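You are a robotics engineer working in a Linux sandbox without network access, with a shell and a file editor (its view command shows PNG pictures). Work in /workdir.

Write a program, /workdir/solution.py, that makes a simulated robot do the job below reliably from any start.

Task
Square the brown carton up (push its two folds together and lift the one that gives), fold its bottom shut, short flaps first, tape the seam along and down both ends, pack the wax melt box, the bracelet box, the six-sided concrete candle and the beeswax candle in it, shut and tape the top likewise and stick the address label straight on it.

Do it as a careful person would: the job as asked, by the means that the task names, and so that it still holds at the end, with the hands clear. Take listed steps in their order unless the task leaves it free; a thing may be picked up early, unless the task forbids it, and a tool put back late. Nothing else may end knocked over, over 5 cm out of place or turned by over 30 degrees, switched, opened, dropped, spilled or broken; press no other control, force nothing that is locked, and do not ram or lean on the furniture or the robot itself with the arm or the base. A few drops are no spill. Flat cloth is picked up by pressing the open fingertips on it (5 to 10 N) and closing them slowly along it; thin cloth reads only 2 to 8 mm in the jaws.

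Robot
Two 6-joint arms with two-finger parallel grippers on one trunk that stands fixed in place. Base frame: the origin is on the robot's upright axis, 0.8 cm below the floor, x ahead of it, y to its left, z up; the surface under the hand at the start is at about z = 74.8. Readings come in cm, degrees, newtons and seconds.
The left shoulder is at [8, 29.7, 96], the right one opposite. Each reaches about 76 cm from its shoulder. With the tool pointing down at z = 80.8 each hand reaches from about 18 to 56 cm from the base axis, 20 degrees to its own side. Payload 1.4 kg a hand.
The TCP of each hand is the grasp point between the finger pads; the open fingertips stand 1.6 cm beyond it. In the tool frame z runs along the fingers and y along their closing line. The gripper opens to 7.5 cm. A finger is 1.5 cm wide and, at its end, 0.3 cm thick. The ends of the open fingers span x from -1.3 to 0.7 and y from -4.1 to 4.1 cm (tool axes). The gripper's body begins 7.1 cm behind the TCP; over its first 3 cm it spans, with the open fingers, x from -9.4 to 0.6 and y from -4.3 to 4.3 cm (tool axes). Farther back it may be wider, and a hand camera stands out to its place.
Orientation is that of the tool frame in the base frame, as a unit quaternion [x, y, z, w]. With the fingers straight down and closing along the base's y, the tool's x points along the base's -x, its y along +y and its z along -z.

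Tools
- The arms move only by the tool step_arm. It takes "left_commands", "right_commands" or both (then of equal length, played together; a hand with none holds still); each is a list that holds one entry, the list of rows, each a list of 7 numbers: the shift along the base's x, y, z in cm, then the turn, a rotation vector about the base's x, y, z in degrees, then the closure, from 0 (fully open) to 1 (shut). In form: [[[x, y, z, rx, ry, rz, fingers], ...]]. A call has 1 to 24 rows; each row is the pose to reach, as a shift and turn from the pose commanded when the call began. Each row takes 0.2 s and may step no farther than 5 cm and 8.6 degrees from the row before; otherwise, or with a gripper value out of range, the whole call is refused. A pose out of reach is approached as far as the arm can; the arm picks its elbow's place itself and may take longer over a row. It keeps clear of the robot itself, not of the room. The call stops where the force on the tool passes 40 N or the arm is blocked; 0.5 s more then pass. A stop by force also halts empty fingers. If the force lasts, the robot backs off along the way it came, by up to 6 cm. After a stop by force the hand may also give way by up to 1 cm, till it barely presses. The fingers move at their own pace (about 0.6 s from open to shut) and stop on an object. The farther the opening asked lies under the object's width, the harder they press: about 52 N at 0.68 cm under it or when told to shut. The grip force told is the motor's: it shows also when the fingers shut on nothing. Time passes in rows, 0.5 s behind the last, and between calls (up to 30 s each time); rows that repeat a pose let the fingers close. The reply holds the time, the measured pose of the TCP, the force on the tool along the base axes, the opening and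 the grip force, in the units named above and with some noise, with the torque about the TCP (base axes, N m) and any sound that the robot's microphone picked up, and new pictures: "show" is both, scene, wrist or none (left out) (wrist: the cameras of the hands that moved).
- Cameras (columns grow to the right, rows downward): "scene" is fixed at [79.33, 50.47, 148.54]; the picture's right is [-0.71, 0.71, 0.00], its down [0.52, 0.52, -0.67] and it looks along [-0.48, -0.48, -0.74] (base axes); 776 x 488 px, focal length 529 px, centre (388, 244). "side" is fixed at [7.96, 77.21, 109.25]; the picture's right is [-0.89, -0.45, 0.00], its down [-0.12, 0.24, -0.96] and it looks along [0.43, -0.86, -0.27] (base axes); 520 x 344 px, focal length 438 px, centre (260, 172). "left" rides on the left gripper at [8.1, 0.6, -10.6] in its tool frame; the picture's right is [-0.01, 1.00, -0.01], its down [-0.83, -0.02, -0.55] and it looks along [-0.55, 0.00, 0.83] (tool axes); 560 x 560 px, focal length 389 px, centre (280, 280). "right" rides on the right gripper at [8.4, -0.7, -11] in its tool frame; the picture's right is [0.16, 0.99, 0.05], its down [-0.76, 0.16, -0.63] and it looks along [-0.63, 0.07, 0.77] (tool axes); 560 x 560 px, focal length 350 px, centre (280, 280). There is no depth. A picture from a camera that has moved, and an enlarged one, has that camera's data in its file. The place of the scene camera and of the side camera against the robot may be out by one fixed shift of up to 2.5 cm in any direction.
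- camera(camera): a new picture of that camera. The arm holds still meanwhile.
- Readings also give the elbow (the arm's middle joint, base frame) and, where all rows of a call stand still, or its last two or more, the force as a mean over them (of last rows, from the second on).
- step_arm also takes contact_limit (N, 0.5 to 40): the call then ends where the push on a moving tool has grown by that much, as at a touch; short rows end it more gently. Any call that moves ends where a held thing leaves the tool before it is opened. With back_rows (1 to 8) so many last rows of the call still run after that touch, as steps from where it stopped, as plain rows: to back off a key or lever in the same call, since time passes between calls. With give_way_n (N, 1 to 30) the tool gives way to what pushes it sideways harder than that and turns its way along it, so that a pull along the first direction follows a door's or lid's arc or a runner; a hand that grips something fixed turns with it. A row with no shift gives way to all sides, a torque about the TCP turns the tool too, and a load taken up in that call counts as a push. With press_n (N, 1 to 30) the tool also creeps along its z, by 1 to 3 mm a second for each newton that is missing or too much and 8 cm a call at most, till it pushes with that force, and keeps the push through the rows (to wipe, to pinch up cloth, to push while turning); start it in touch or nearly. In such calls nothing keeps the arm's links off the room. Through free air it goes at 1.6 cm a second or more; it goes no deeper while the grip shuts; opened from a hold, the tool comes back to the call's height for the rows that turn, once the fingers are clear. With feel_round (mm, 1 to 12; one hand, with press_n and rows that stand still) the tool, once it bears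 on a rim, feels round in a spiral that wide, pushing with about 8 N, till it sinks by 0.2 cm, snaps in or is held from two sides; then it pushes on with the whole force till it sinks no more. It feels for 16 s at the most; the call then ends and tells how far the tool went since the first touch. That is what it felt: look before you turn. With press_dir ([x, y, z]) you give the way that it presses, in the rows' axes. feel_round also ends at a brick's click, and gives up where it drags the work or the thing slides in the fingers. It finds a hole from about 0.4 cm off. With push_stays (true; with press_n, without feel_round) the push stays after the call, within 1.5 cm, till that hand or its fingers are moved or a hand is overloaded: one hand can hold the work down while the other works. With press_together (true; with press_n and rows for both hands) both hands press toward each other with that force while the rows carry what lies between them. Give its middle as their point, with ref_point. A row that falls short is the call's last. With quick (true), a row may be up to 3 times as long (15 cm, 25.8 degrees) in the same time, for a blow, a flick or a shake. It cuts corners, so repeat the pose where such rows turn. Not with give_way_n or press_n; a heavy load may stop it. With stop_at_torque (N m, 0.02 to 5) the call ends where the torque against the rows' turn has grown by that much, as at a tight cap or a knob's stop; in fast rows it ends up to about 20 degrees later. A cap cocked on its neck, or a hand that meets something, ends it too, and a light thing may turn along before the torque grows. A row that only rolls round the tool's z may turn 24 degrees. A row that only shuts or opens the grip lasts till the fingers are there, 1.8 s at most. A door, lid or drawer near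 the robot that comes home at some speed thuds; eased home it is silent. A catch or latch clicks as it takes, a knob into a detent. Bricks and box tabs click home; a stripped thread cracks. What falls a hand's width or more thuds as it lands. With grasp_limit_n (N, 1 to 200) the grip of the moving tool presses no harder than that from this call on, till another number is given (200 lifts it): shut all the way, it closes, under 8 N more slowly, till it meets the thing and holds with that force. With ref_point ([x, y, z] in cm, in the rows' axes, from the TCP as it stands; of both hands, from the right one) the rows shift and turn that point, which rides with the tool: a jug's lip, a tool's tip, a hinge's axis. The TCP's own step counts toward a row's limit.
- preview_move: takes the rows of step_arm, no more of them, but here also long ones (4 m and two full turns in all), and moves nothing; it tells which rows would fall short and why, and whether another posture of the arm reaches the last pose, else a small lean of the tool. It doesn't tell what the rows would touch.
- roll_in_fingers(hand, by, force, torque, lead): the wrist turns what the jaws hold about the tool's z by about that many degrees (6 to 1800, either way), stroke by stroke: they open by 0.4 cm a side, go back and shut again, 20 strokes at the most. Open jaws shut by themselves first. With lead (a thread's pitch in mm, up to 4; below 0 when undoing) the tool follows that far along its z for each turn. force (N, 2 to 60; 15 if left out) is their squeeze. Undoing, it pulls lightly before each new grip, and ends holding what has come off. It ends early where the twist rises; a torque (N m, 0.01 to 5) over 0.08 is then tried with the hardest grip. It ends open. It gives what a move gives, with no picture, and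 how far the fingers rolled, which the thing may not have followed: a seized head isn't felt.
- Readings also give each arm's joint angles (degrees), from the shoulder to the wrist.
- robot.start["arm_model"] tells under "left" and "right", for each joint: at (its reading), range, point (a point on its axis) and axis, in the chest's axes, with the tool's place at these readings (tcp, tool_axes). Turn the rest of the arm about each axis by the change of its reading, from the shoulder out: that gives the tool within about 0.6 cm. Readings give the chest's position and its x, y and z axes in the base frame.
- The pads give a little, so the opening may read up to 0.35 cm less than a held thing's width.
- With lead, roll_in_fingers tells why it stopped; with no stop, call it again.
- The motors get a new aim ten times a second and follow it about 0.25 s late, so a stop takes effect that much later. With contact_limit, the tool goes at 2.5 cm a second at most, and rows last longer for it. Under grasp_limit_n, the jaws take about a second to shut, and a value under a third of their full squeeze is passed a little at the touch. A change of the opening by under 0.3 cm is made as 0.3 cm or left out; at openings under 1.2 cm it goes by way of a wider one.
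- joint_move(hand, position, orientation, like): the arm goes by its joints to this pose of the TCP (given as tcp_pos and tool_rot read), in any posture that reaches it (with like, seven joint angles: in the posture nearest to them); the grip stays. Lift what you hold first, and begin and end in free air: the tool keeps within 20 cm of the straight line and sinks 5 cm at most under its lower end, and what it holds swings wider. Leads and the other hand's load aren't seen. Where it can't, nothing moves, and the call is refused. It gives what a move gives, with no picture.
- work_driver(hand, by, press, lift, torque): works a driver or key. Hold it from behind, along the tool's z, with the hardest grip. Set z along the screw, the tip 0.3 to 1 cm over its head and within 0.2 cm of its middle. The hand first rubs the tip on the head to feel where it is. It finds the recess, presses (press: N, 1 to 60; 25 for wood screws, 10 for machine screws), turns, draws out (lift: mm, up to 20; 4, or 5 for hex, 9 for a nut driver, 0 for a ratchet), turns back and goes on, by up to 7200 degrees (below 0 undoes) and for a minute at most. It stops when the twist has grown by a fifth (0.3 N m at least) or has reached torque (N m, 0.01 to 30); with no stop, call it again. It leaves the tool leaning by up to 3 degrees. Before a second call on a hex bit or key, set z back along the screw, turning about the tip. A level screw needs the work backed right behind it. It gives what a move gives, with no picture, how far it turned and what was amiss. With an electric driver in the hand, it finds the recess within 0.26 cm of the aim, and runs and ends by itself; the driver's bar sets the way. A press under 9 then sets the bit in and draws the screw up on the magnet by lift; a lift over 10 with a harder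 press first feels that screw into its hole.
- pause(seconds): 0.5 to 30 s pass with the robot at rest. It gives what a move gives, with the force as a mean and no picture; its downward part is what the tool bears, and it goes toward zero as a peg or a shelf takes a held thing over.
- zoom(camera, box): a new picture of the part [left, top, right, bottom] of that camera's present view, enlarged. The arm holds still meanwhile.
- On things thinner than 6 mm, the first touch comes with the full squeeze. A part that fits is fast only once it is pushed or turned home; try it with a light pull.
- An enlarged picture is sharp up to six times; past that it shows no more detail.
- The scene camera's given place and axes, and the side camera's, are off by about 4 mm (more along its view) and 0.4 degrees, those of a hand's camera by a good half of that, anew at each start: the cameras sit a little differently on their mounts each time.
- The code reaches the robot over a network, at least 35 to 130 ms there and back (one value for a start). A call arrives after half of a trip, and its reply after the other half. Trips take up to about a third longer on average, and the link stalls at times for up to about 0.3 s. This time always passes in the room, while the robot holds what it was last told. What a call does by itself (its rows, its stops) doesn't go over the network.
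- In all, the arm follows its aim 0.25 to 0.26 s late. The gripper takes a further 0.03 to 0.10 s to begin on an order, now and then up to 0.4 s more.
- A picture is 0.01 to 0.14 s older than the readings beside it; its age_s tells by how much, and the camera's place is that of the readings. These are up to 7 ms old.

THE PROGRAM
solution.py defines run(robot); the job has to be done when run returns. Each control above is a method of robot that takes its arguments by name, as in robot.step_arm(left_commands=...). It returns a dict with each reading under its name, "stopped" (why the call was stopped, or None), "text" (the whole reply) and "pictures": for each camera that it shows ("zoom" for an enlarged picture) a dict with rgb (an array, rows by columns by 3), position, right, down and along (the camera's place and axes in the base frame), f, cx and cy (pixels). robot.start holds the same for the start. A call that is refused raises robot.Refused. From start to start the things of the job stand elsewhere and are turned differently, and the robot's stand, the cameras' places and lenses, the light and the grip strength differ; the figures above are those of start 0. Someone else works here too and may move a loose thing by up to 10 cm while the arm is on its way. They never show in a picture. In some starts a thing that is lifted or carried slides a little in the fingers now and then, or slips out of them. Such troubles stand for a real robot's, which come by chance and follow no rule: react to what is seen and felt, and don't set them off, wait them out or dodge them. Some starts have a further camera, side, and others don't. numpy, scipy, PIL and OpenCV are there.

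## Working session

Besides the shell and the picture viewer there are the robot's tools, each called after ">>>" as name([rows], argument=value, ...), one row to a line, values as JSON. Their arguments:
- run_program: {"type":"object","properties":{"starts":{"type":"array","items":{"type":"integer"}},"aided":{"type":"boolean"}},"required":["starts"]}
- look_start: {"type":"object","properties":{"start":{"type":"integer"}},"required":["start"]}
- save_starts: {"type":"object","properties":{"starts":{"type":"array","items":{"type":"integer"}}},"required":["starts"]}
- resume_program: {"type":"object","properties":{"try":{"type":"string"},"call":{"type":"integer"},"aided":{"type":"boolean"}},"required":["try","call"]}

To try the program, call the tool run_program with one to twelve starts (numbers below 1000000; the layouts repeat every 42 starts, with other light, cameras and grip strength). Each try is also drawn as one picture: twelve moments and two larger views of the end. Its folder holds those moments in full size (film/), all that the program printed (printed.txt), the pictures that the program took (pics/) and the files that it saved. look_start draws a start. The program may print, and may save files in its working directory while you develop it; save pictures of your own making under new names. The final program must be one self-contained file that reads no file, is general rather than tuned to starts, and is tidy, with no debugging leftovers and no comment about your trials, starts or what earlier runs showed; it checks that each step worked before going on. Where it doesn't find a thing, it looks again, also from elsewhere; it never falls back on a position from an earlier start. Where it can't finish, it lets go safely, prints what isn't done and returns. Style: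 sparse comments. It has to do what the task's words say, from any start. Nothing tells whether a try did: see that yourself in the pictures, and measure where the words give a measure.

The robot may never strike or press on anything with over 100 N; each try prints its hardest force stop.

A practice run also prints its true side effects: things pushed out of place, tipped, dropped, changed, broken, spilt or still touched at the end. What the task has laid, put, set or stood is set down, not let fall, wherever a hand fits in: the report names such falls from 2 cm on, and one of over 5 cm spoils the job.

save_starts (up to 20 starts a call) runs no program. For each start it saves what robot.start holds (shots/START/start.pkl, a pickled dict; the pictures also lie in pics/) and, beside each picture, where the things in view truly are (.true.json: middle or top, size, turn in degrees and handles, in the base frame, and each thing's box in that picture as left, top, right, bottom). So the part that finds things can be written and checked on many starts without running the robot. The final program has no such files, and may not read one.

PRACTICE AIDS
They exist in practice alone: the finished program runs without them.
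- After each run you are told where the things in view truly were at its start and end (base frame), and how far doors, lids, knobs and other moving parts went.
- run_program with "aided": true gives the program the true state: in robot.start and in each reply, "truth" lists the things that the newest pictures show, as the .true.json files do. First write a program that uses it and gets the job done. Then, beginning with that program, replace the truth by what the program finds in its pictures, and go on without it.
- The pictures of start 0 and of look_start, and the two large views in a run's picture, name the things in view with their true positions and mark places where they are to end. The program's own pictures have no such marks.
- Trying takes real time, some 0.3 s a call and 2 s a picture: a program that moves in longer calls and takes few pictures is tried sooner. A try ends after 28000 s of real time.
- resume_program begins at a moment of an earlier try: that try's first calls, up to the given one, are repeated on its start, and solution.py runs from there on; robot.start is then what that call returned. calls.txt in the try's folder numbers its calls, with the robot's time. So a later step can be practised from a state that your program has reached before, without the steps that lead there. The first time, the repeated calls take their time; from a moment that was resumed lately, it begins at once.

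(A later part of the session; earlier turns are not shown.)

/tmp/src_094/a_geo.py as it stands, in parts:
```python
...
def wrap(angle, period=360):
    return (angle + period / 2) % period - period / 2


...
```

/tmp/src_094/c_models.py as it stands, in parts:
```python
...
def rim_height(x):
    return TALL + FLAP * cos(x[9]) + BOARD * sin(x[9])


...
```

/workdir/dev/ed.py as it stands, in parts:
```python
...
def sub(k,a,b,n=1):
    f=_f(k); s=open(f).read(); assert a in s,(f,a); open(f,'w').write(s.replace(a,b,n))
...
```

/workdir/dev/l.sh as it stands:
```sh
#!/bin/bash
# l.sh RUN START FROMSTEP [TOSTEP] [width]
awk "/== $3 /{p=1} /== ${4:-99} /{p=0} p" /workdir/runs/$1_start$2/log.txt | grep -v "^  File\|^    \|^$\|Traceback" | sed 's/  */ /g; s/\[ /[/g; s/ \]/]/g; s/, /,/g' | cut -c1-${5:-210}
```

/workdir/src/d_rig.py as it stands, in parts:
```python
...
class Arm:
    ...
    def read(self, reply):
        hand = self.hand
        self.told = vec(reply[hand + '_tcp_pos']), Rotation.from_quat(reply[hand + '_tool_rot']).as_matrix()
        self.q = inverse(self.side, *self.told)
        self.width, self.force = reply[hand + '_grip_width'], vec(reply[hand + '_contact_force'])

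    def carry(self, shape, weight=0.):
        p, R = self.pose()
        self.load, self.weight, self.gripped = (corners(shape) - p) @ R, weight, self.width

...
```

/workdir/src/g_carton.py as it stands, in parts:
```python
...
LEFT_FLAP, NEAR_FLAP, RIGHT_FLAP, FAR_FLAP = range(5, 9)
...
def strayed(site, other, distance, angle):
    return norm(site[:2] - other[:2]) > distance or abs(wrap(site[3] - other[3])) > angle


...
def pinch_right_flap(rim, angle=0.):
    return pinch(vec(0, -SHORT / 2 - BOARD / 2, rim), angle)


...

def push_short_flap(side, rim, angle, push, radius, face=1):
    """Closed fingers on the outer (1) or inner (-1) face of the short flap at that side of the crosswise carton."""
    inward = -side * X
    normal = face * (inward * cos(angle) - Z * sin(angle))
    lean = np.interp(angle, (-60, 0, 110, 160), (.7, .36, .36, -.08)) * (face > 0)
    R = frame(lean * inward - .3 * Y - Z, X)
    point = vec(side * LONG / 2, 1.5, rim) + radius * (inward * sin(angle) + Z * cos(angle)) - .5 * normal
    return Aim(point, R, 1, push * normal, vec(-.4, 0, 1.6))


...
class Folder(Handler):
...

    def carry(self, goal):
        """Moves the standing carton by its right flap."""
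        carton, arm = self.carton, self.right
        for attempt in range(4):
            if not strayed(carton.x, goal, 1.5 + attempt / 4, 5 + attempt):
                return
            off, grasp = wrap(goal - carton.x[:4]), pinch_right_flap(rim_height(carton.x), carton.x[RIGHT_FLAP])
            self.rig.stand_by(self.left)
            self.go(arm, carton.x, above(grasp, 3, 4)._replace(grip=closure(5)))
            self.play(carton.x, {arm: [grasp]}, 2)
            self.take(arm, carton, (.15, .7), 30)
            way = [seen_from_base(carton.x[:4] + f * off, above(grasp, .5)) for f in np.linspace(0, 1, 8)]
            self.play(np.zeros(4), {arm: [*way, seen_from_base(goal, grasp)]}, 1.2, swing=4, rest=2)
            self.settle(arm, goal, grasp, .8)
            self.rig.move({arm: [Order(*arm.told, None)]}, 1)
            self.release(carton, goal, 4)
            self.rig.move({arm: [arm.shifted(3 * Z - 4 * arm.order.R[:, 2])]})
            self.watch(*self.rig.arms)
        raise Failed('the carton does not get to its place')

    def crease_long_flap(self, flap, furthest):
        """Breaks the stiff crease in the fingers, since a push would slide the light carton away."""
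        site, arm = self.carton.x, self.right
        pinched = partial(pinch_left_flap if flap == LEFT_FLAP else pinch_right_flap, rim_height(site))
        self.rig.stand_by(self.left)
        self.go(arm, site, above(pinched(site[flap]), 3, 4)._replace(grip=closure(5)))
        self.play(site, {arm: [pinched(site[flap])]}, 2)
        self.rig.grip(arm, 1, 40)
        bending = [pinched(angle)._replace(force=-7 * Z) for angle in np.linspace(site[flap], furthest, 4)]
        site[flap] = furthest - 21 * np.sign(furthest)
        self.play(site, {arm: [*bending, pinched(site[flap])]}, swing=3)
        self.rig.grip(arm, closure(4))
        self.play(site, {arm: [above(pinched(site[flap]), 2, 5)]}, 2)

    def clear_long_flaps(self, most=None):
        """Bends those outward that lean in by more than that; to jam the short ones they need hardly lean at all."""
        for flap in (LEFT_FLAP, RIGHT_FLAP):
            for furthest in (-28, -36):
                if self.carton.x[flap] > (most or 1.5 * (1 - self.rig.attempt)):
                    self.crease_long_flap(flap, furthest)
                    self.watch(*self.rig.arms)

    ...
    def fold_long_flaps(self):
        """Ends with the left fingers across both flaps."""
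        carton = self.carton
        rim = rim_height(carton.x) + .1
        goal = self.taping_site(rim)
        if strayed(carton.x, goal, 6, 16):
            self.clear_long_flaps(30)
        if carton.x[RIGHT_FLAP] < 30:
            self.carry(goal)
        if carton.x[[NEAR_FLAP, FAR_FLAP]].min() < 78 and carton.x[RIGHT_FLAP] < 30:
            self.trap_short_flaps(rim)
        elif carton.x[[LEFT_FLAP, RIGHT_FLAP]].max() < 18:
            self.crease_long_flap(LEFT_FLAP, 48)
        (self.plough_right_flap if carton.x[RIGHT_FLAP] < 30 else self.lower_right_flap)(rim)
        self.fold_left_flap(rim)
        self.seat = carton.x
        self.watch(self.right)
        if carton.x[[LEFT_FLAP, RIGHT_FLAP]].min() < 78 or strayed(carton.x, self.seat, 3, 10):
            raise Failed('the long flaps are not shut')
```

```bash
cd /workdir; cat dev/x_stray.py; cat src/y_run.py; cat dev/b.sh; cat dev/ed.py
```

```text
_ts, _flf = Taper.taping_site, Folder.fold_left_flap
Taper.taping_site = lambda s, rim: _ts(s, rim) + vec(-1, -3, 0, 22) * (s.rig.attempt < 2) - vec(0, 0, 0, 42) * (s.rig.attempt == 1)
def flf(s, rim):
    if s.rig.attempt == 0: raise Failed('injected 0')
    _flf(s, rim)
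    if s.rig.attempt == 1: raise Failed('injected 1')
Folder.fold_left_flap = flf


# ---------------------------------------------------------------- the job

ATTEMPTS = 6


class Job(Packer):
    STEPS = (('survey', 'finding the things'),
             ('make_room', 'making room for the carton'),
             ('square', 'squaring the carton'),
             ('stand', 'standing it bottom up'),
             ('fold_short_flaps', 'folding the short bottom flaps'),
             ('fold_long_flaps', 'folding the long bottom flaps'),
             ('take_gun', 'taking the tape gun'),
             ('tape', 'taping the bottom'),
             ('turn_over', 'turning the carton over'),
             ('open_top', 'opening its top'),
             ('pack', 'packing the goods'),
             ('fold_top_short_flaps', 'folding the short top flaps'),
             ('fold_long_flaps', 'folding the long top flaps'),
             ('take_gun', 'taking the tape gun again'),
             ('tape', 'taping the top'),
             ('label', 'sticking the label on'),
             ('smooth_label', 'smoothing the label down'),
             ('put_gun_back', 'putting the tape gun back'))

    def withdraw(self, arm):
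        p, R = arm.pose()
        back, up, ahead, aside = grid((0, 3, 6), (3, 6, 9, 12), (-3, 0, 3), (-3, 0, 3, 6, 9))
        shifts = np.c_[ahead, aside * arm.side, up] - np.outer(back, R[:, 2])
        q = arm.joints(p + shifts[:, None] * vec(.5, 1)[:, None], R, ZERO)
        cost = norm(shifts - 7 * Z + 3 * R[:, 2], axis=1) / 5 + 4 * lack(self.rig.other(arm).distance(*arm.balls(q)).min(1), 10)
        best, _ = self.rig.choose({arm: q}, cost)
        self.rig.move({arm: [arm.to(p + fraction * shifts[best], R, by=ZERO) for fraction in (0, .5, 1)]}, 1.5)

    def note_slip(self, thing):
        arm, carton = thing.held, self.carton
        carried = arm.point(arm.load.mean(0)) - corners(thing.shape).mean(0)
        self.release(thing, thing.x[:4] + np.r_[carried[:2], 0, 0], 4)
        thing.upset = True
        if thing in self.goods and carton.model is standing_carton and carton.holds(thing.middle):
            thing.packed = carton.slot_of(thing.x)

    def back_off(self, *arms):
        """Frees the hands after a mishap."""
        for thing in self.things:
            if thing.held and (thing is self.carton or thing.held.width < thing.span - 1):
                self.note_slip(thing)
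        for arm in sorted(arms, key=lambda arm: -arm.point()[2]):
            if self.rig.gap(arm, arm.q) < 2.5:
                with suppress(Failed):
                    self.withdraw(arm)
        for thing in self.things:
            if thing.held:
                self.put(thing, thing.x, thing.grasp)

    def recover(self, step):
        if step == 'take_gun':
            return self.back_off(self.right)
        self.back_off(*self.rig.arms)
        if step in ('survey', 'make_room', 'put_gun_back'):
            return
        if self.carton.model is lying_carton:
            self.watch_tube()
        elif self.carton.model is tumbling_carton:
            self.watch_tumbling()
        elif step == 'tape':
            self.prepare_to_tape_again()
        else:
            self.watch(*self.rig.arms)

    def do(self, step):
        self.rig.body_margin = 0
        for attempt in range(ATTEMPTS):
            self.rig.attempt = min(attempt, 3)
            try:
                if attempt:
                    self.recover(step)
                return getattr(self, step)()
            except self.rig.troubles as trouble:
                log('!!TROUBLE', trouble)
                if attempt == ATTEMPTS - 1:
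                    raise

    def give_up(self):
        for action in (partial(self.back_off, *self.rig.arms), *(partial(self.rig.stand_by, arm) for arm in self.rig.arms)):
            try:
                action()
            except self.rig.troubles as trouble:
                print('The hands may not be clear:', trouble)


def run(robot):
    job = Job(robot)
    for done, (step, _) in enumerate(job.STEPS):
        try:
            job.do(step)
        except job.rig.troubles as trouble:
            job.give_up()
            print(f'Stopped because {trouble}. Not done:', ', '.join(words for _, words in job.STEPS[done:]))
            return
    print('The carton is packed, taped and labelled.')
#!/bin/bash
# b.sh LAST : dev build; b.sh final : clean build
cd /workdir; cat src/[a-z]_*.py > solution.py
if [ "$1" = final ]; then sed -i '/^ *log(.*)$/d' solution.py; python3 dev/tidy.py; else cat dev/h.py $2 >> solution.py; echo "LAST = ${1:-99}" >> solution.py; fi
python3 -m py_compile solution.py; python3 -m pyflakes solution.py 2>/dev/null | grep -v "imported but\|redefinition"; wc -l solution.py
import glob
def _f(k): return glob.glob(f'/workdir/src/{k}_*.py')[0] if len(k)==1 else k
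def sub(k,a,b,n=1):
    f=_f(k); s=open(f).read(); assert a in s,(f,a); open(f,'w').write(s.replace(a,b,n))
def cut(k,a,b,new):
    """replace from a up to (not including) b; b=None: to the end"""
    f=_f(k); s=open(f).read(); i=s.index(a); j=s.index(b,i+1) if b else len(s); open(f,'w').write(s[:i]+new+s[j:])
```

```bash
cd /workdir; cat src/h_tape.py
```

```text
# ---------------------------------------------------------------- taping and turning over

END = LONG / 2 + BOARD + ROLLER_RADIUS
# Roller along the seam and above the top, the gun's pitch, push outward and downward, the gun's yaw.
TAPE_START = ((END + 2.5, 3, 37), (END + 2.5, -1.2, 45, 0, 0, -8), (END + 1.8, -4.8, 55, 0, 0, -14))
TAPE_FAR_END = ((END + .5, -5, 58, -7, 0, -15), (END + .4, -3.2, 57, -7, 0, -13), (END + .3, -1.5, 55, -7, 0, -9))
TAPE_FAR_EDGE = ((END, .1, 52, -7, -1, -6), (END - .4, 1.1, 49, -6, 0, -3), (END - 1.8, 1.4, 46, -4.5, 3))
TAPE_TOP = tuple((x, ROLLER_RADIUS - .3, pitch, -pull, 6) for x, pitch, pull in (
    (8.6, 45, 3.5), (8.6, 45, 1), (5.5, 44, 4.5), (2, 43, 4.5), (-2, 40, 4.5), (-5.5, 35, 4.5), (-9, 31, 4.5), (-9, 31, 1)))
TAPE_EASE = ((8.6, 2.6, 45, -1),) * 2
TAPE_NEAR_EDGE = ((-10.3, .9, 30, -3, 4), (-END, .6, 30, -2, 1), (-END - .1, -.4, 30))
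TAPE_NEAR_END = ((-END + .3, -.8, 30, 6, 1), (-END + .3, -2.6, 29, 7.5, 2), (-END + .3, -4.5, 28, 7.5, 3))
TAPE_CUT = ((-END + .6, -4.5, 40, 7.5, 2), (-END + .8, -4.5, 50, 7, 2), (-END + .4, -4.5, 58, 6, 3))
TAPE_OFF = ((-15.5, -5, 52),)
PIVOT = vec(-3.5, 0, 1.6 - TALL / 2)


def roller_in_hand(grasp):
    return PAD + (ROLLER - grasp.point) @ grasp.R


def roll_tape(grasp, top, stages):
    """Aims for the gun's roller on the lengthwise carton."""
    def aim(x, z, pitch, outward=0, down=0, yaw=0):
        G = spin(yaw) @ turn(pitch * Y) @ turn(90 * X)
        return Aim(vec(x, 0, top + z), G @ grasp.R, None, vec(outward, 0, -down), roller_in_hand(grasp))

    return [aim(*stage) for stage in stages]


class Taper(Folder):
    def taping_site(self, rim):
        sites = self.sites(np.arange(42, 54), np.arange(-7, 4), range(18, 40, 3))
        counter = span_short_flaps(rim, 0, 1.5, 0) if rim < TALL + 2 else back_wall(rim, 2.5)
        stages = TAPE_START + TAPE_NEAR_EDGE + TAPE_NEAR_END + TAPE_OFF
        aims = {self.left: [push_left_flap(rim, -2, .5), counter, push_left_flap(rim, 5.6, 0, 0, 25)],
                self.right: [pinch_right_flap(rim), push_right_flap(rim, .4, 4.8), hold_right_flap(rim, -4, 1),
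                             *roll_tape(grasp_on(self.gun, self.gun.tilt, 0), rim, stages)]}
        cost = norm((sites - vec(47, -2, self.level, 28)) / vec(10, 10, 1, 20), axis=1)
        return self.choose_site(sites, cost, .85 * FOOTPRINT, aims, [self.gun])

    def take_gun(self):
        """Takes it anew if it has slid in the fingers on being lifted."""
        gun, site, right, grasp = self.gun, self.carton.x, self.right, grasp_on(self.gun, self.gun.tilt, 0)
        self.stretches, gun.restaged = [], False
        for last_try in (False, False, True):
            self.pick(gun, lambda: [grasp] if gun.restaged or self.awkward(gun, gun.x) < 3 else self.restage(gun))
            held = self.in_hand(gun, grasp, gun.drops)
            if last_try or norm(held.point - grasp.point) < 1 and right.width > right.gripped - .025:
                break
            self.put(gun, gun.x[:4], held)
        self.go(right, site, roll_tape(grasp, rim_height(site) + BOARD, TAPE_START)[0], .7)
        gun.grasp = self.in_hand(gun, grasp)

    def seam_from_hand(self):
        """The carton's site, moved sideways to where the taping hand's own camera shows the seam."""
        site, across = self.carton.x, toward(self.carton.x[3] + 90)
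        found = fit(standing_carton, site, [1.5, 1.5] + [0] * 8, [self.rig.view(self.right)], 1.2)
        log('seam', round(found.evidence, 2), (found.x - site)[:3] @ spin(site[3]))
        aside = (found.evidence > .45) * ((found.x - site)[:3] @ across) + (0, 0, -.7, .7)[self.rig.attempt]
        return site[:4] + aside * np.r_[across, 0]

    def run_tape(self):
        """Up the far end, along the seam and down the near end, while the left hand holds the carton."""
        rig, gun, grasp, left, right = self.rig, self.gun, self.gun.grasp, self.left, self.right
        site, seam, rim = self.carton.x, self.seam_from_hand(), rim_height(self.carton.x)
        hold, track, S = partial(push_left_flap, rim + .1), seam.copy(), spin(site[3])

        def roller():
            return (right.point(roller_in_hand(grasp)) - seam[:3]) @ S

        def depth():
            return rim + BOARD - roller()[2]

        def roll(stages, face=ZERO, speed=.6, veer=ZERO):
            """Keeps to the seam, and takes the face that the roller presses on to be where it is felt."""
            rig.heard = ''
            for aim in roll_tape(grasp, rim + BOARD, stages):
                track[:3] += S @ veer
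                self.play(track, {right: [aim]}, speed, swing=3)
                off = roller() - aim.point
                shift = (track - seam)[:3] @ S * (1 - face) + .8 * off * face - .6 * off * Y
                track[:3] = seam[:3] + S @ np.clip(shift, (-4, -1.3, -1.2), 1.2)
                log('roller', *roller_state(self, grasp), shift.round(1))
            return rig.heard

        def note(heard, in_place=True):
            self.stretches.append(in_place and 'rip' in heard and 'snap' not in heard)
            log('stretch', self.stretches, heard)

        roll(TAPE_START, speed=1)
        self.play(self.seat, {left: [hold(-2.4, -.5, 14 if rim < TALL + 2 else 18, ahead=2, roll=28)]})
        low_enough = depth() > 2.5
        note(roll(TAPE_FAR_END, X), low_enough)
        roll(TAPE_FAR_EDGE, veer=-.5 * Y)
        roll(TAPE_TOP[:1], Z)
        roll(TAPE_EASE[:1])
        grasp = self.in_hand(gun, grasp)  # the push on the far end may have twisted it in the fingers
        roll(TAPE_EASE)
        roll(TAPE_TOP[1:2], Z)
        self.play(self.seat, {left: [hold(-2.4, .6, 2, roll=28), hold(-1, 1.5, roll=28)]}, 1.5)
        self.play(site, {left: [hold(5.6, 1.5, 0, 60, -1), hold(5.6, 0, 12, 60, -1)]}, 1.5)
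        note(roll(TAPE_TOP[2:3], Z, veer=-.7 * Y) + roll(TAPE_TOP[3:5], Z) + roll(TAPE_TOP[5:], Z, veer=.35 * Y))
        self.play(site, {left: [hold(5.6, 1.5, 0, 60, -1), hold(5.6, 1.5, 0, 25, 0), hold(5.6, -.3, 15, 25, 0)]})
        on_top = depth()
        roll(TAPE_NEAR_EDGE[:2])
        for _ in range(4):
            if depth() < on_top + .8:
                roll(TAPE_NEAR_EDGE[1:2], veer=-X)
        roll(TAPE_NEAR_EDGE[2:])
        heard = roll(TAPE_NEAR_END, X)
        note(heard.partition('snap')[0], depth() > 4)
        roll(TAPE_CUT)
        roll(TAPE_OFF, speed=1.5)
        self.play(site, {left: [hold(5.6, 2, 0, 25, 0), hold(13, 6, 0, 25, 0)]}, 2)
        self.put(gun, gun.x[:4], grasp)

    def tape_has_run(self):
        return sum(self.stretches) == 3

    def seam_is_covered(self):
        carton, self.taped = self.carton, True
        carton.x[LEFT_FLAP:FAR_FLAP + 1] = 90
        top = rim_height(carton.x) + BOARD
        strip = partial(upright, [cuboid(-LONG / 2 - BOARD, LONG / 2 + BOARD, -2.4, 2.4, top, top + .01)])
        with suppress(Failed):
            views = self.watch(*self.rig.arms)
            found = fit(strip, carton.x[:4], (1, 1, 0, 3), views)
            log('strip', found.evidence, (found.x[:3] - carton.x[:3]) @ spin(carton.x[3]), found.x[3] - carton.x[3])
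            if found.evidence > .35 and norm(found.x[:3] - carton.x[:3]) < 1.8:
                return True
        self.taped = False
        return False

    def tape(self):
        if not self.tape_has_run():
            self.run_tape()
        if not self.tape_has_run():
            raise Failed('the tape did not run off in one piece')
        if not self.seam_is_covered():
            raise Failed('the tape does not cover the seam')

    def prepare_to_tape_again(self):
        if not (self.stretches and self.seam_is_covered()):
            self.watch(*self.rig.arms)
            self.fold_long_flaps()
        elif self.tape_has_run():
            return
        else:
            self.seat = self.carton.x
            self.go(self.left, self.seat, push_left_flap(rim_height(self.seat), -2.4, 2, roll=28))
        self.take_gun()

    def put_gun_back(self):
        """As near to where it lay at first as the carton allows."""
        def distance(sites):
            return norm(wrap(sites - self.gun_home) / vec(3, 3, 1, 20), axis=-1)

        self.rig.stand_by(self.left)
        if distance(self.gun.x[:4]) > 1:
            sites = self.gun_home + np.stack(grid(range(-12, 13), range(-20, 5), [0], range(-30, 31, 10)), -1)
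            room = self.room_for(self.gun, sites, dots(self.neighbours(self.gun)) * (X + Y))
            self.shift(self.gun, sites, np.sqrt(distance(sites)) + 3 * lack(room, 1.5))
        self.rig.stand_by(self.right)

    def side_grip(self, arm, stages):
        """The closed fingers against a long wall. Only their very ends have grip, so they lean but little."""
        azimuth, dip, roll = grid(range(-44, 45, 4), range(0, 25, 4), range(0, 360, 20))
        z = toward(azimuth - 90 * arm.side) * cos(dip)[:, None] - np.outer(sin(dip), Z)
        R = frame(z, np.cross(z, Z)) @ spin(roll)

        def aims(R):
            return [seen_from_base(site, Aim(vec(x, arm.side * (SHORT / 2 + BOARD + out), height),
                                             R @ spin(twist - arm.side * pitch), 1, -arm.side * push * Y))
                    for site, x, height, twist, pitch, out, push in stages]

        lean = norm(arm.side * R[:, 1, :2] + (.05, 0), axis=1)
        best, flaw = self.rig.choose({arm: postures(arm, np.zeros(4), aims(R))}, 15 * np.maximum(lean, .12) ** 2, 2,
                                     opening=0, shape=self.obstacles(self.carton), alone=True)
        log('side', flaw, azimuth[best], dip[best], arm.side * R[best, 1], margin(postures(arm, np.zeros(4), aims(R[best]))).min().round())
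        return aims(R[best])

    def carry_by_walls(self, place, legs):
        """Between both hands' fingertips, through legs of stages: site, place along it, height, twist and pitch."""
        carton, arms, squeeze = self.carton, self.rig.arms, (8, 11, 6, 13)[self.rig.attempt]
        first, last = (carton.x[:4].copy(), place[0], place[2], 0, legs[0][0][-1]), legs[-1][-1]
        legs = [[(*first, 1.5, 0), (*first, 0, 0), (*first, 0, squeeze)],
                *([(*stage, 0, squeeze) for stage in leg] for leg in legs), [(*last, 0, 0), (*last, 3.5, 0)]]
        paths, slacks = {arm: self.side_grip(arm, sum(legs, [(*first, 3.5, 0)])) for arm in arms}, []
        for arm in arms:
            self.go(arm, np.zeros(4), paths[arm].pop(0))

        def snug(aim):
            return aim._replace(point=aim.point + aim.force / squeeze * sum(slacks[:1]) / 2)

        for leg in legs:
            if slacks and slacks[-1] > slacks[0] + .8:
                raise Failed('the carton has slipped from the fingertips')
            self.play(np.zeros(4), {arm: [snug(path.pop(0)) for _ in leg] for arm, path in paths.items()}, .7, rest=3)
            slacks.append(SHORT + 2 * BOARD - norm(self.left.point() - self.right.point()))
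            log('slack', slacks[-1].round(2))
        carton.x[:4] = last[0]

    def swing_over(self):
        """Lifts the carton near its open end; twisting the hands against each other lets it swing round."""
        carton, goal = self.carton, vec(43, 0, self.level, 4)
        if carton.x[4] < 0:
            raise Failed('the carton has rolled the wrong way')
        goal[0] += max(0, 1.5 - self.inset(upright([FOOTPRINT], goal)[0]).min())
        if norm((carton.x[:4] - goal) / vec(5, 4, 9, 7)) > 1:
            middle = tumbled(ZERO, carton.x[4])
            self.carry_by_walls(middle, [[(site, 0, middle[2], 0, 0) for site in np.linspace(carton.x[:4], goal, 4)[1:]]])
        self.carry_by_walls(tumbled(PIVOT, carton.x[4]), [
            [(goal, PIVOT[0], 20, twist, -12) for twist in (0, *(10, -10) * 4, 0)],
            [(goal, *place, 0, 20) for place in ((-8.5, 19.5), (-8.5, 18), (-4, 16.8), (1, 15.3))],
            [(goal, *place, 0, 20) for place in ((4, 13), (4.5, 8.9))]])
        carton.x[4] = 180

    def watch_tumbling(self):
        self.watch_angle(0, self.carton.x[4:], (-90, 0, 90, 180))

    def turn_over(self):
        carton = self.carton
        if carton.model is standing_carton:
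            carton.model, carton.x, self.taped = tumbling_carton, np.r_[carton.x[:4], 0], False
        if carton.x[4] != 180:
            self.swing_over()
            self.watch_tumbling()
        if carton.x[4] != 180:
            raise Failed('the carton does not swing over')
        carton.model, carton.x = standing_carton, np.r_[carton.x[:4], 90, 0, 0, 0, 0, 90]
```

```bash
cd /workdir; grep -n "carry(\|pinch_left_flap\|pinch_right_flap\|clear_long_flaps" src/*.py; cat > /tmp/e1.py <<'EOF'
exec(open('/workdir/dev/ed.py').read())
sub('g','''        if strayed(carton.x, goal, 6, 16):
            self.clear_long_flaps(30)
        if carton.x[RIGHT_FLAP] < 30:
            self.carry(goal)
''','''        if carton.x[RIGHT_FLAP] < 30:
            self.carry(goal)
        elif carton.x[LEFT_FLAP] < 30 and strayed(carton.x, goal, 6, 16):
            self.carry(goal, LEFT_FLAP)
''')
sub('g','''    def carry(self, goal):
        """Moves the standing carton by its right flap."""''','''    def carry(self, goal, flap=RIGHT_FLAP):
        """Moves the standing carton by an upright long flap."""''')
sub('g',"wrap(goal - carton.x[:4]), pinch_right_flap(rim_height(carton.x), carton.x[RIGHT_FLAP])","wrap(goal - carton.x[:4]), PINCHES[flap](rim_height(carton.x), carton.x[flap])")
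sub('g',"partial(pinch_left_flap if flap == LEFT_FLAP else pinch_right_flap, rim_height(site))","partial(PINCHES[flap], rim_height(site))")
sub('g','''def push_short_flap(''','''PINCHES = {LEFT_FLAP: pinch_left_flap, RIGHT_FLAP: pinch_right_flap}


def push_short_flap(''')
EOF
python3 /tmp/e1.py; dev/l.sh 101 179 5 8 200 | head -80
```

```text
src/d_rig.py:45:    def carry(self, shape, weight=0.):
src/f_goods.py:81:        arm.carry(thing.shape, weight)
src/g_carton.py:51:def pinch_right_flap(rim, angle=0.):
src/g_carton.py:55:def pinch_left_flap(rim, angle=0.):
src/g_carton.py:287:        aims[self.right] += [pinch_right_flap(rim), above(pinch_right_flap(rim), 5)]
src/g_carton.py:296:        goal, standing = self.crosswise_site(TALL + FLAP), pinch_right_flap(TALL + FLAP)
src/g_carton.py:355:        self.clear_long_flaps()
src/g_carton.py:359:    def carry(self, goal):
src/g_carton.py:365:            off, grasp = wrap(goal - carton.x[:4]), pinch_right_flap(rim_height(carton.x), carton.x[RIGHT_FLAP])
src/g_carton.py:382:        pinched = partial(pinch_left_flap if flap == LEFT_FLAP else pinch_right_flap, rim_height(site))
src/g_carton.py:393:    def clear_long_flaps(self, most=None):
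src/g_carton.py:464:            self.clear_long_flaps(30)
src/g_carton.py:466:            self.carry(goal)
src/h_tape.py:39:                self.right: [pinch_right_flap(rim), push_right_flap(rim, .4, 4.8), hold_right_flap(rim, -4, 1),
src/i_pack.py:41:        aims[self.right] += [pinch_right_flap(TALL), above(pinch_right_flap(TALL), 5)]
src/i_pack.py:52:        self.carry(self.packing_site())
src/i_pack.py:158:        self.clear_long_flaps(15)
src/i_pack.py:168:        self.clear_long_flaps()
src/i_pack.py:209:        arm.carry(upright([cuboid(-4, 5.7, -3.8, 3.8, 4, 8)], site))
178 343s == 5 fold_long_flaps
178 343s site [49. -2. 74.85 30.] flaw 0.0 cost 0.2 [31. 12. 34.] [54. 42. 14. 25. 29. 20. 13. 13. 13. 13. 12. 9. 17.]
179 346s stand_by:812 L[25. 45.7 100.9] F[2 2 2] w0.00 m21 C[32.0,0.6,87.8] y-90 t90 w87/93 B101,101,-2,-2 T-,-0,1,- 
180 349s carry:1773 R[48. -1. 102.9] F[-10 -3 -6] w4.98 m7 C[32.0,0.6,87.8] y-90 t90 w87/93 B101,101,-2,-2 T-,-0,-,1 
181 350s carry:1774 R[47.6 1.4 96.3] F[11 4 3] w4.98 m23 C[32.0,0.6,87.8] y-90 t90 w87/93 B101,101,-2,-2 T-,-0,-,1 
182 353s take:1218 R[47.7 1.5 96.3] F[7 3 2] w0.29 m23 C[32.0,0.6,87.8] y-90 t90 w87/93 B97,98,-2,-1 T-,-0,-,1 
183 358s carry:1777 R[54.5 -9. 96.3] F[10 3 2] w0.29 m22 C[41.5,-0.1,87.8] y-127 t90 w87/93 B95,95,-2,-2 T-,-0,-,1 
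184 359s carry:1779 R[54.5 -9. 96.2] F[-6 -1 -4] w0.29 m44 C[41.5,-0.1,87.8] y-127 t90 w87/93 B95,95,-2,-2 T-,-0,-,1 
185 360s release:1229 R[54.5 -9.1 96.2] F[-2 0 -2] w3.98 m44 C[41.6,-0.1,87.8] y-127 t90 w87/93 B94,95,-1,-2 T-,-0,-,1 
186 361s carry:1781 R[53.2 -11.2 102.] F[4 2 -1] w3.98 m31 C[41.6,-0.1,87.8] y-127 t90 w87/93 B94,95,-1,-2 T-,-0,-,1 
187 364s look:865 L[39.9 4.3 104.6] F[-6 2 -3] w0.00 m24 C[41.6,-0.1,87.8] y-127 t90 w87/93 B94,95,-1,-2 T-,-0,-,1 
189 367s look:865 R[37.7 -9.6 105.3] F[5 5 3] w3.98 m12 C[41.6,-0.1,87.8] y-127 t90 w87/93 B94,95,-1,-2 T-,-0,1,- 
191 367s watch 0.6 [47.7 -5.1 74.9 52.7 87.2 -1.6 94.3 -2. 95. 0.] ERR[0.3 -0. -0.1] -0 C[41.6,-0.1,87.8] y-127 t90 w87/93 B94,95,-1,-2 T-,-0,1,-
192 372s stand_by:812 L[25.5 46. 100.9] F[2 2 2] w0.00 m21 C[41.6,-0.1,87.8] y-127 t90 w87/93 B94,95,-1,-2 T-,-0,1,- 
193 375s crease_long_flap:1790 R[40.4 -1.8 102.8] F[0 -2 0] w4.99 m17 C[41.6,-0.1,87.8] y-127 t90 w87/93 B94,95,-1,-2 T-,-0,1,- 
194 376s crease_long_flap:1791 R[42. 0.3 96.7] F[0 -1 3] w4.99 m54 C[41.6,-0.1,87.8] y-127 t90 w87/93 B94,95,-1,-2 T-,-0,1,- 
195 379s crease_long_flap:1792 R[42. 0.4 96.6] F[-4 -4 0] w0.28 m54 C[41.6,-0.1,87.8] y-127 t90 w87/93 B94,95,-2,-2 T-,-0,1,- 
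197 385s crease_long_flap:1795 R[43.4 -0.5 96.4] F[0 1 0] w0.28 m30 C[41.7,0.0,87.8] y-127 t90 w87/93 B92,94,28,-2 T-,-0,1,- 
198 386s crease_long_flap:1796 R[43.6 -0.6 96.3] F[-1 0 -3] w3.98 m46 C[41.7,0.0,87.8] y-127 t90 w87/93 B92,94,20,-2 T-,-0,1,- 
199 388s crease_long_flap:1797 R[43.3 -4.1 101.4] F[0 0 -5] w3.98 m36 C[41.7,0.0,87.8] y-127 t90 w87/93 B92,94,20,-2 T-,-0,1,- 
200 392s plough_right_flap:1811 L[36.9 -1.4 91.3] F[0 0 3] w6.78 m12 C[41.7,0.0,87.8] y-127 t90 w87/93 B92,94,20,-2 T-,-0,1,- 
201 393s plough_right_flap:1812 L[39.5 -3. 91.5] F[-4 5 0] w6.78 m18 C[42.0,-0.3,87.8] y-127 t90 w87/93 B92,94,20,-2 T-,-0,1,- 
202 397s plough_right_flap:1813 R[53.5 -14.9 99.2] F[-11 2 -4] w0.00 m2 C[42.0,-0.3,87.8] y-127 t90 w87/93 B92,94,20,-2 T-,-0,1,- 
203 400s plough_right_flap:1814 R[50.4 -11.8 97.8] F[13 -5 6] w0.00 m-0 C[41.5,0.1,87.8] y-127 t90 w90/90 B91,94,20,13 T-,-0,5,- 
204 404s plough_right_flap:1815 R[47.1 -10.4 93.4] F[-10 1 11] w0.00 m7 C[41.8,-0.1,87.8] y-127 t90 w-/92 B91,94,20,90 T-,-0,-1,5 
205 406s plough_right_flap:1816 L[36.6 -1.1 92.6] F[5 -3 -1] w6.78 m11 C[41.8,-0.1,87.8] y-127 t90 w-/92 B91,94,20,90 T-,-0,-1,5 
206 410s plough_right_flap:1817 R[49.8 -9.5 92.9] F[0 -3 24] w0.00 m-1 C[42.2,0.7,87.8] y-123 t90 w87/93 B91,94,20,90 T-,-,3,-1 
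206 410s !!TROUBLE injected 0
207 412s withdraw:2407 R[47.3 -6.6 95.7] F[-1 -1 -2] w0.00 m2 C[40.4,3.3,87.8] y-126 t90 w88/92 B91,94,20,61 T-,-0,2,- 
208 415s look:865 L[38. 5.3 105.1] F[2 -1 -3] w6.78 m12 C[40.4,3.4,87.8] y-127 t90 w88/92 B91,94,20,60 T-,-0,-,-2 
210 418s look:865 R[44.6 -13.5 102.9] F[2 0 0] w0.00 m4 C[40.1,3.6,87.8] y-129 t90 w87/93 B91,94,20,51 T-,-0,2,- 
212 418s watch 0.5 [46.2 -1.7 74.9 51.9 86.1 20.3 95.5 105.8 -2.2 0.] ERR[0.4 -0.2 -0.1] 1 C[40.1,3.6,87.8] y-129 t90 w87/93 B91,94,20,51 T-,-0,2,-
212 418s site [48. -3. 74.85 30.] flaw 0.1 cost 0.2 [30. 11. 35.] [56. 41. 16. 25. 30. 21. 13. 13. 13. 13. 12. 10. 13.]
214 426s stand_by:812 L[25.2 46.4 100.9] F[0 -2 -4] w6.78 m20 C[40.1,3.6,87.8] y-129 t90 w87/93 B91,94,20,51 T-,-0,-,-1 
214 426s tight route 1.0232158461007397 [[4. -1.5]
 [4. -1.63]] 8
216 435s crease_long_flap:1790 R[46.1 -3.8 93.7] F[-1 -3 5] w5.03 m-1 C[47.3,-3.1,87.8] y-116 t90 w87/93 B91,94,20,51 T-,-0,0,- 
217 436s crease_long_flap:1791 R[49.9 -3.7 91.7] F[-4 -3 6] w5.02 m-0 C[49.9,-5.0,88.0] y-109 t91 w87/93 B91,94,20,51 T1,-,-0,- 
218 438s crease_long_flap:1792 R[49.9 -3.6 91.6] F[-2 -2 3] w0.08 m-0 C[49.8,-5.0,88.0] y-109 t91 w87/93 B91,94,20,51 T1,-,-0,- 
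221 451s crease_long_flap:1795 R[52.6 -5.8 96.5] F[9 3 3] w0.07 m4 C[51.4,-8.6,88.2] y-97 t92 w87/93 B91,94,21,51 T1,-,-0,- 
222 452s crease_long_flap:1796 R[52.9 -5.7 96.8] F[-1 0 1] w3.97 m42 C[52.8,-9.4,88.8] y-95 t94 w88/92 B91,94,22,51 T1,-,-0,- 
223 453s crease_long_flap:1797 R[51.8 -8.7 102.2] F[-1 1 -4] w3.97 m32 C[51.7,-9.4,87.8] y-95 t90 w88/92 B91,94,20,51 T1,-,-0,- 
224 456s look:865 L[41.5 8.9 104.3] F[-7 0 -4] w6.78 m13 C[51.7,-9.4,87.8] y-95 t90 w88/92 B91,94,20,51 T1,-,-0,- 
226 459s look:865 R[36.9 -10.1 106.2] F[4 2 3] w3.97 m11 C[51.7,-9.4,87.8] y-95 t90 w88/92 B91,94,20,51 T1,-,-0,- 
228 459s watch 0.13 [46.8 -0.8 74.9 57.8 85.9 17.6 95.2 -27.1 -0.7 0.] ERR[1.3 4. -0.1] -27 C[51.7,-9.4,87.8] y-95 t90 w88/92 B91,94,20,51 T1,-,-0,-
228 459s watch 0.54 [59.5 -10.3 74.9 85. 87.4 21.8 19.8 51.8 16.6 0.] ERR[0.2 0.1 -0.1] -0 C[51.7,-9.4,87.8] y-95 t90 w88/92 B91,94,20,51 T1,-,-0,-
229 466s stand_by:812 L[24.9 45.7 101.1] F[2 2 4] w6.78 m14 C[51.7,-9.4,87.8] y-95 t90 w88/92 B91,94,20,51 T1,-,-0,- 
230 469s crease_long_flap:1790 R[62.1 -12. 101.1] F[-1 -1 6] w4.96 m16 C[53.9,-9.4,89.5] y-95 t97 w87/93 B91,94,51,51 T-,-,-0,5 
231 471s crease_long_flap:1791 R[66.1 -9.1 100.] F[-6 -3 11] w4.91 m39 C[62.1,-10.1,93.5] y-93 t123 w87/93 B91,94,25,50 T3,-,-0,- 
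232 473s crease_long_flap:1792 R[65.5 -9.1 98.2] F[-7 -1 4] w0.00 m39 C[62.5,-10.2,93.6] y-92 t124 w87/93 B91,94,25,50 T2,-,-0,- 
235 485s crease_long_flap:1795 !!STOP stopped in row 4 (right hand): the force on the tool passed its limit at 48 N (the readings are from after the stop); the commanded pose is now the measured one R
235 485s !!TROUBLE stopped in row 4 (right hand): the force on the tool passed its limit at 48 N (the readings are from after the stop); the commanded pose is now the measured one
236 487s withdraw:2407 R[46.3 -17.7 78.4] F[2 2 -1] w0.00 m3 C[59.3,-11.0,87.8] y-88 t90 w88/- B90,93,24,- T1,-,2,- 
238 492s look:865 L[49.2 -2.1 103.2] F[-7 3 -2] w6.78 m24 C[59.3,-11.0,87.8] y-88 t90 w88/- B90,93,24,50 T1,-,2,- 
241 498s look:865 R[50.1 -18.8 106.5] F[1 0 -4] w0.00 m4 C[59.3,-11.0,87.8] y-88 t90 w88/92 B90,93,24,50 T1,-,2,- 
243 498s watch 0.25 [58.5 -11.1 74.9 92.2 87.4 17.2 19.1 -31.7 -2.4 0.] ERR[6.9 -0.1 -0.1] 0 C[59.3,-11.0,87.8] y-88 t90 w88/92 B90,93,24,50 T1,-,2,-
243 498s watch 0.56 [67.3 -10.9 74.9 91.8 88.1 26.4 96.7 51.2 -1.3 0.] ERR[0.3 0.1 -0.1] -0 C[59.3,-11.0,87.8] y-88 t90 w88/92 B90,93,24,50 T1,-,2,-
243 498s site [49. -3. 74.85 30.] flaw 0.0 cost 0.2 [32. 13. 34.] [55. 41. 13. 25. 30. 21. 13. 13. 13. 13. 12. 12. 14.]
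244 507s stand_by:812 L[25.7 45.9 101.] F[4 2 3] w6.78 m21 C[59.3,-11.0,87.8] y-88 t90 w88/92 B90,93,24,50 T-,-0,2,- 
245 510s crease_long_flap:1790 R[69.5 -12.4 100.6] F[-1 0 4] w4.96 m19 C[59.1,-10.6,87.8] y-88 t90 w87/93 B90,93,29,50 T-,-0,-,1 
246 511s crease_long_flap:1791 R[73.1 -9.4 98.] F[-6 -1 5] w4.92 m32 C[60.6,-7.4,87.8] y-94 t90 w87/93 B90,93,63,43 T-,0,-,3 
247 514s crease_long_flap:1792 R[72.4 -9.5 97.1] F[0 -2 13] w0.64 m32 C[60.7,-7.3,87.8] y-96 t89 w88/92 B90,93,48,43 T-,0,-,3 
248 519s crease_long_flap:1795 !!STOP stopped in row 24 (right hand): the force on the tool passed its limit at 40 N (the readings are from after the stop); the commanded pose is now the measured one 
248 519s !!TROUBLE stopped in row 24 (right hand): the force on the tool passed its limit at 40 N (the readings are from after the stop); the commanded pose is now the measured one
249 521s withdraw:2407 R[71.5 -11. 98.1] F[15 2 -1] w0.28 m9 C[59.2,-8.0,88.0] y-101 t90 w88/92 B90,93,30,34 T-,0,-,2 
251 526s look:865 L[58.9 1.5 100.9] F[-4 0 0] w6.78 m15 C[59.2,-8.0,88.0] y-101 t90 w88/92 B90,93,30,34 T-,0,-,2 
254 530s look:865 R[56.3 -18.5 105.9] F[-8 -4 -6] w0.28 m12 C[43.3,-14.7,97.3] y-133 t88 w87/93 B90,93,30,33 T-,0,-,2 
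256 530s watch 0.27 [67.5 -11.4 74.9 80.7 92.7 38.7 -39.6 114. -46. 0.] ERR[16.9 4.3 -9.5] 34 C[43.0,-14.8,97.2] y-133 t88 w87/93 B90,93,30,33 T-,0,-,2
256 530s watch 0.32 [67.1 -10.2 74.9 77.2 88.7 25.7 102.2 -0.2 -7.2 0.] ERR[16.7 6.5 -9.5] 30 C[43.0,-14.8,97.2] y-133 t88 w87/93 B90,93,30,33 T-,0,-,2
256 530s watch 0.33 [67.1 -10.2 74.9 77.5 88.3 27.8 -81.5 -3.1 -7.4 0.] ERR[16.6 6.5 -9.5] 30 C[43.0,-14.8,97.2] y-133 t88 w87/93 B90,93,30,33 T-,0,-,2
256 530s !!TROUBLE the carton is not standing as it should
257 540s look:865 L[57.6 1.4 102.3] F[13 -2 1] w6.78 m23 C[43.1,-14.8,97.2] y-133 t88 w87/93 B90,93,30,33 T-,0,-,2 
259 542s look:865 R[56.3 -18.9 107.9] F[9 3 4] w0.28 m17 C[44.3,-23.1,98.0] y-128 t73 w87/93 B90,93,30,34 T-,0,-,2 
261 542s watch 0.17 [67.2 -10.8 74.9 93.1 91.1 28. -69. -10.6 -9. 0.] ERR[15.3 11.8 -10.4] 41 C[44.3,-23.1,98.1] y-128 t73 w87/93 B90,93,30,35 T-,-,-0,2
261 542s watch 0.24 [68. -15.7 74.9 85. 93.5 24.1 83.3 0.3 -72.3 0.] ERR[16. 7.6 -10.4] 33 C[44.3,-23.1,98.1] y-128 t73 w87/93 B90,93,30,35 T-,-,-0,2
261 542s watch 0.2 [61.3 -10.8 74.9 84.5 86.2 21.1 -67.9 -1.1 -41.1 0.] ERR[9.4 13.5 -10.4] 32 C[44.3,-23.1,98.1] y-128 t73 w87/93 B90,93,30,35 T-,-,-0,2
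261 542s !!TROUBLE the carton is not standing as it should
262 552s look:865 L[56.6 -0.5 105.2] F[10 -2 3] w6.78 m17 C[44.3,-23.1,98.1] y-128 t73 w87/93 B90,93,30,35 T-,-,-0,2 
264 554s look:865 R[55.3 -19.1 106.2] F[8 3 2] w0.28 m25 C[44.3,-23.4,95.4] y-131 t69 w87/93 B90,93,30,35 T-,-,-0,2 
266 554s watch 0.2 [66.3 -10.6 74.9 86.9 99.7 29.3 83.2 -5.2 -0.2 0.] ERR[14.2 11.8 -7.8] 39 C[44.5,-23.3,95.5] y-132 t69 w87/93 B90,93,30,36 T-,0,-,2
```

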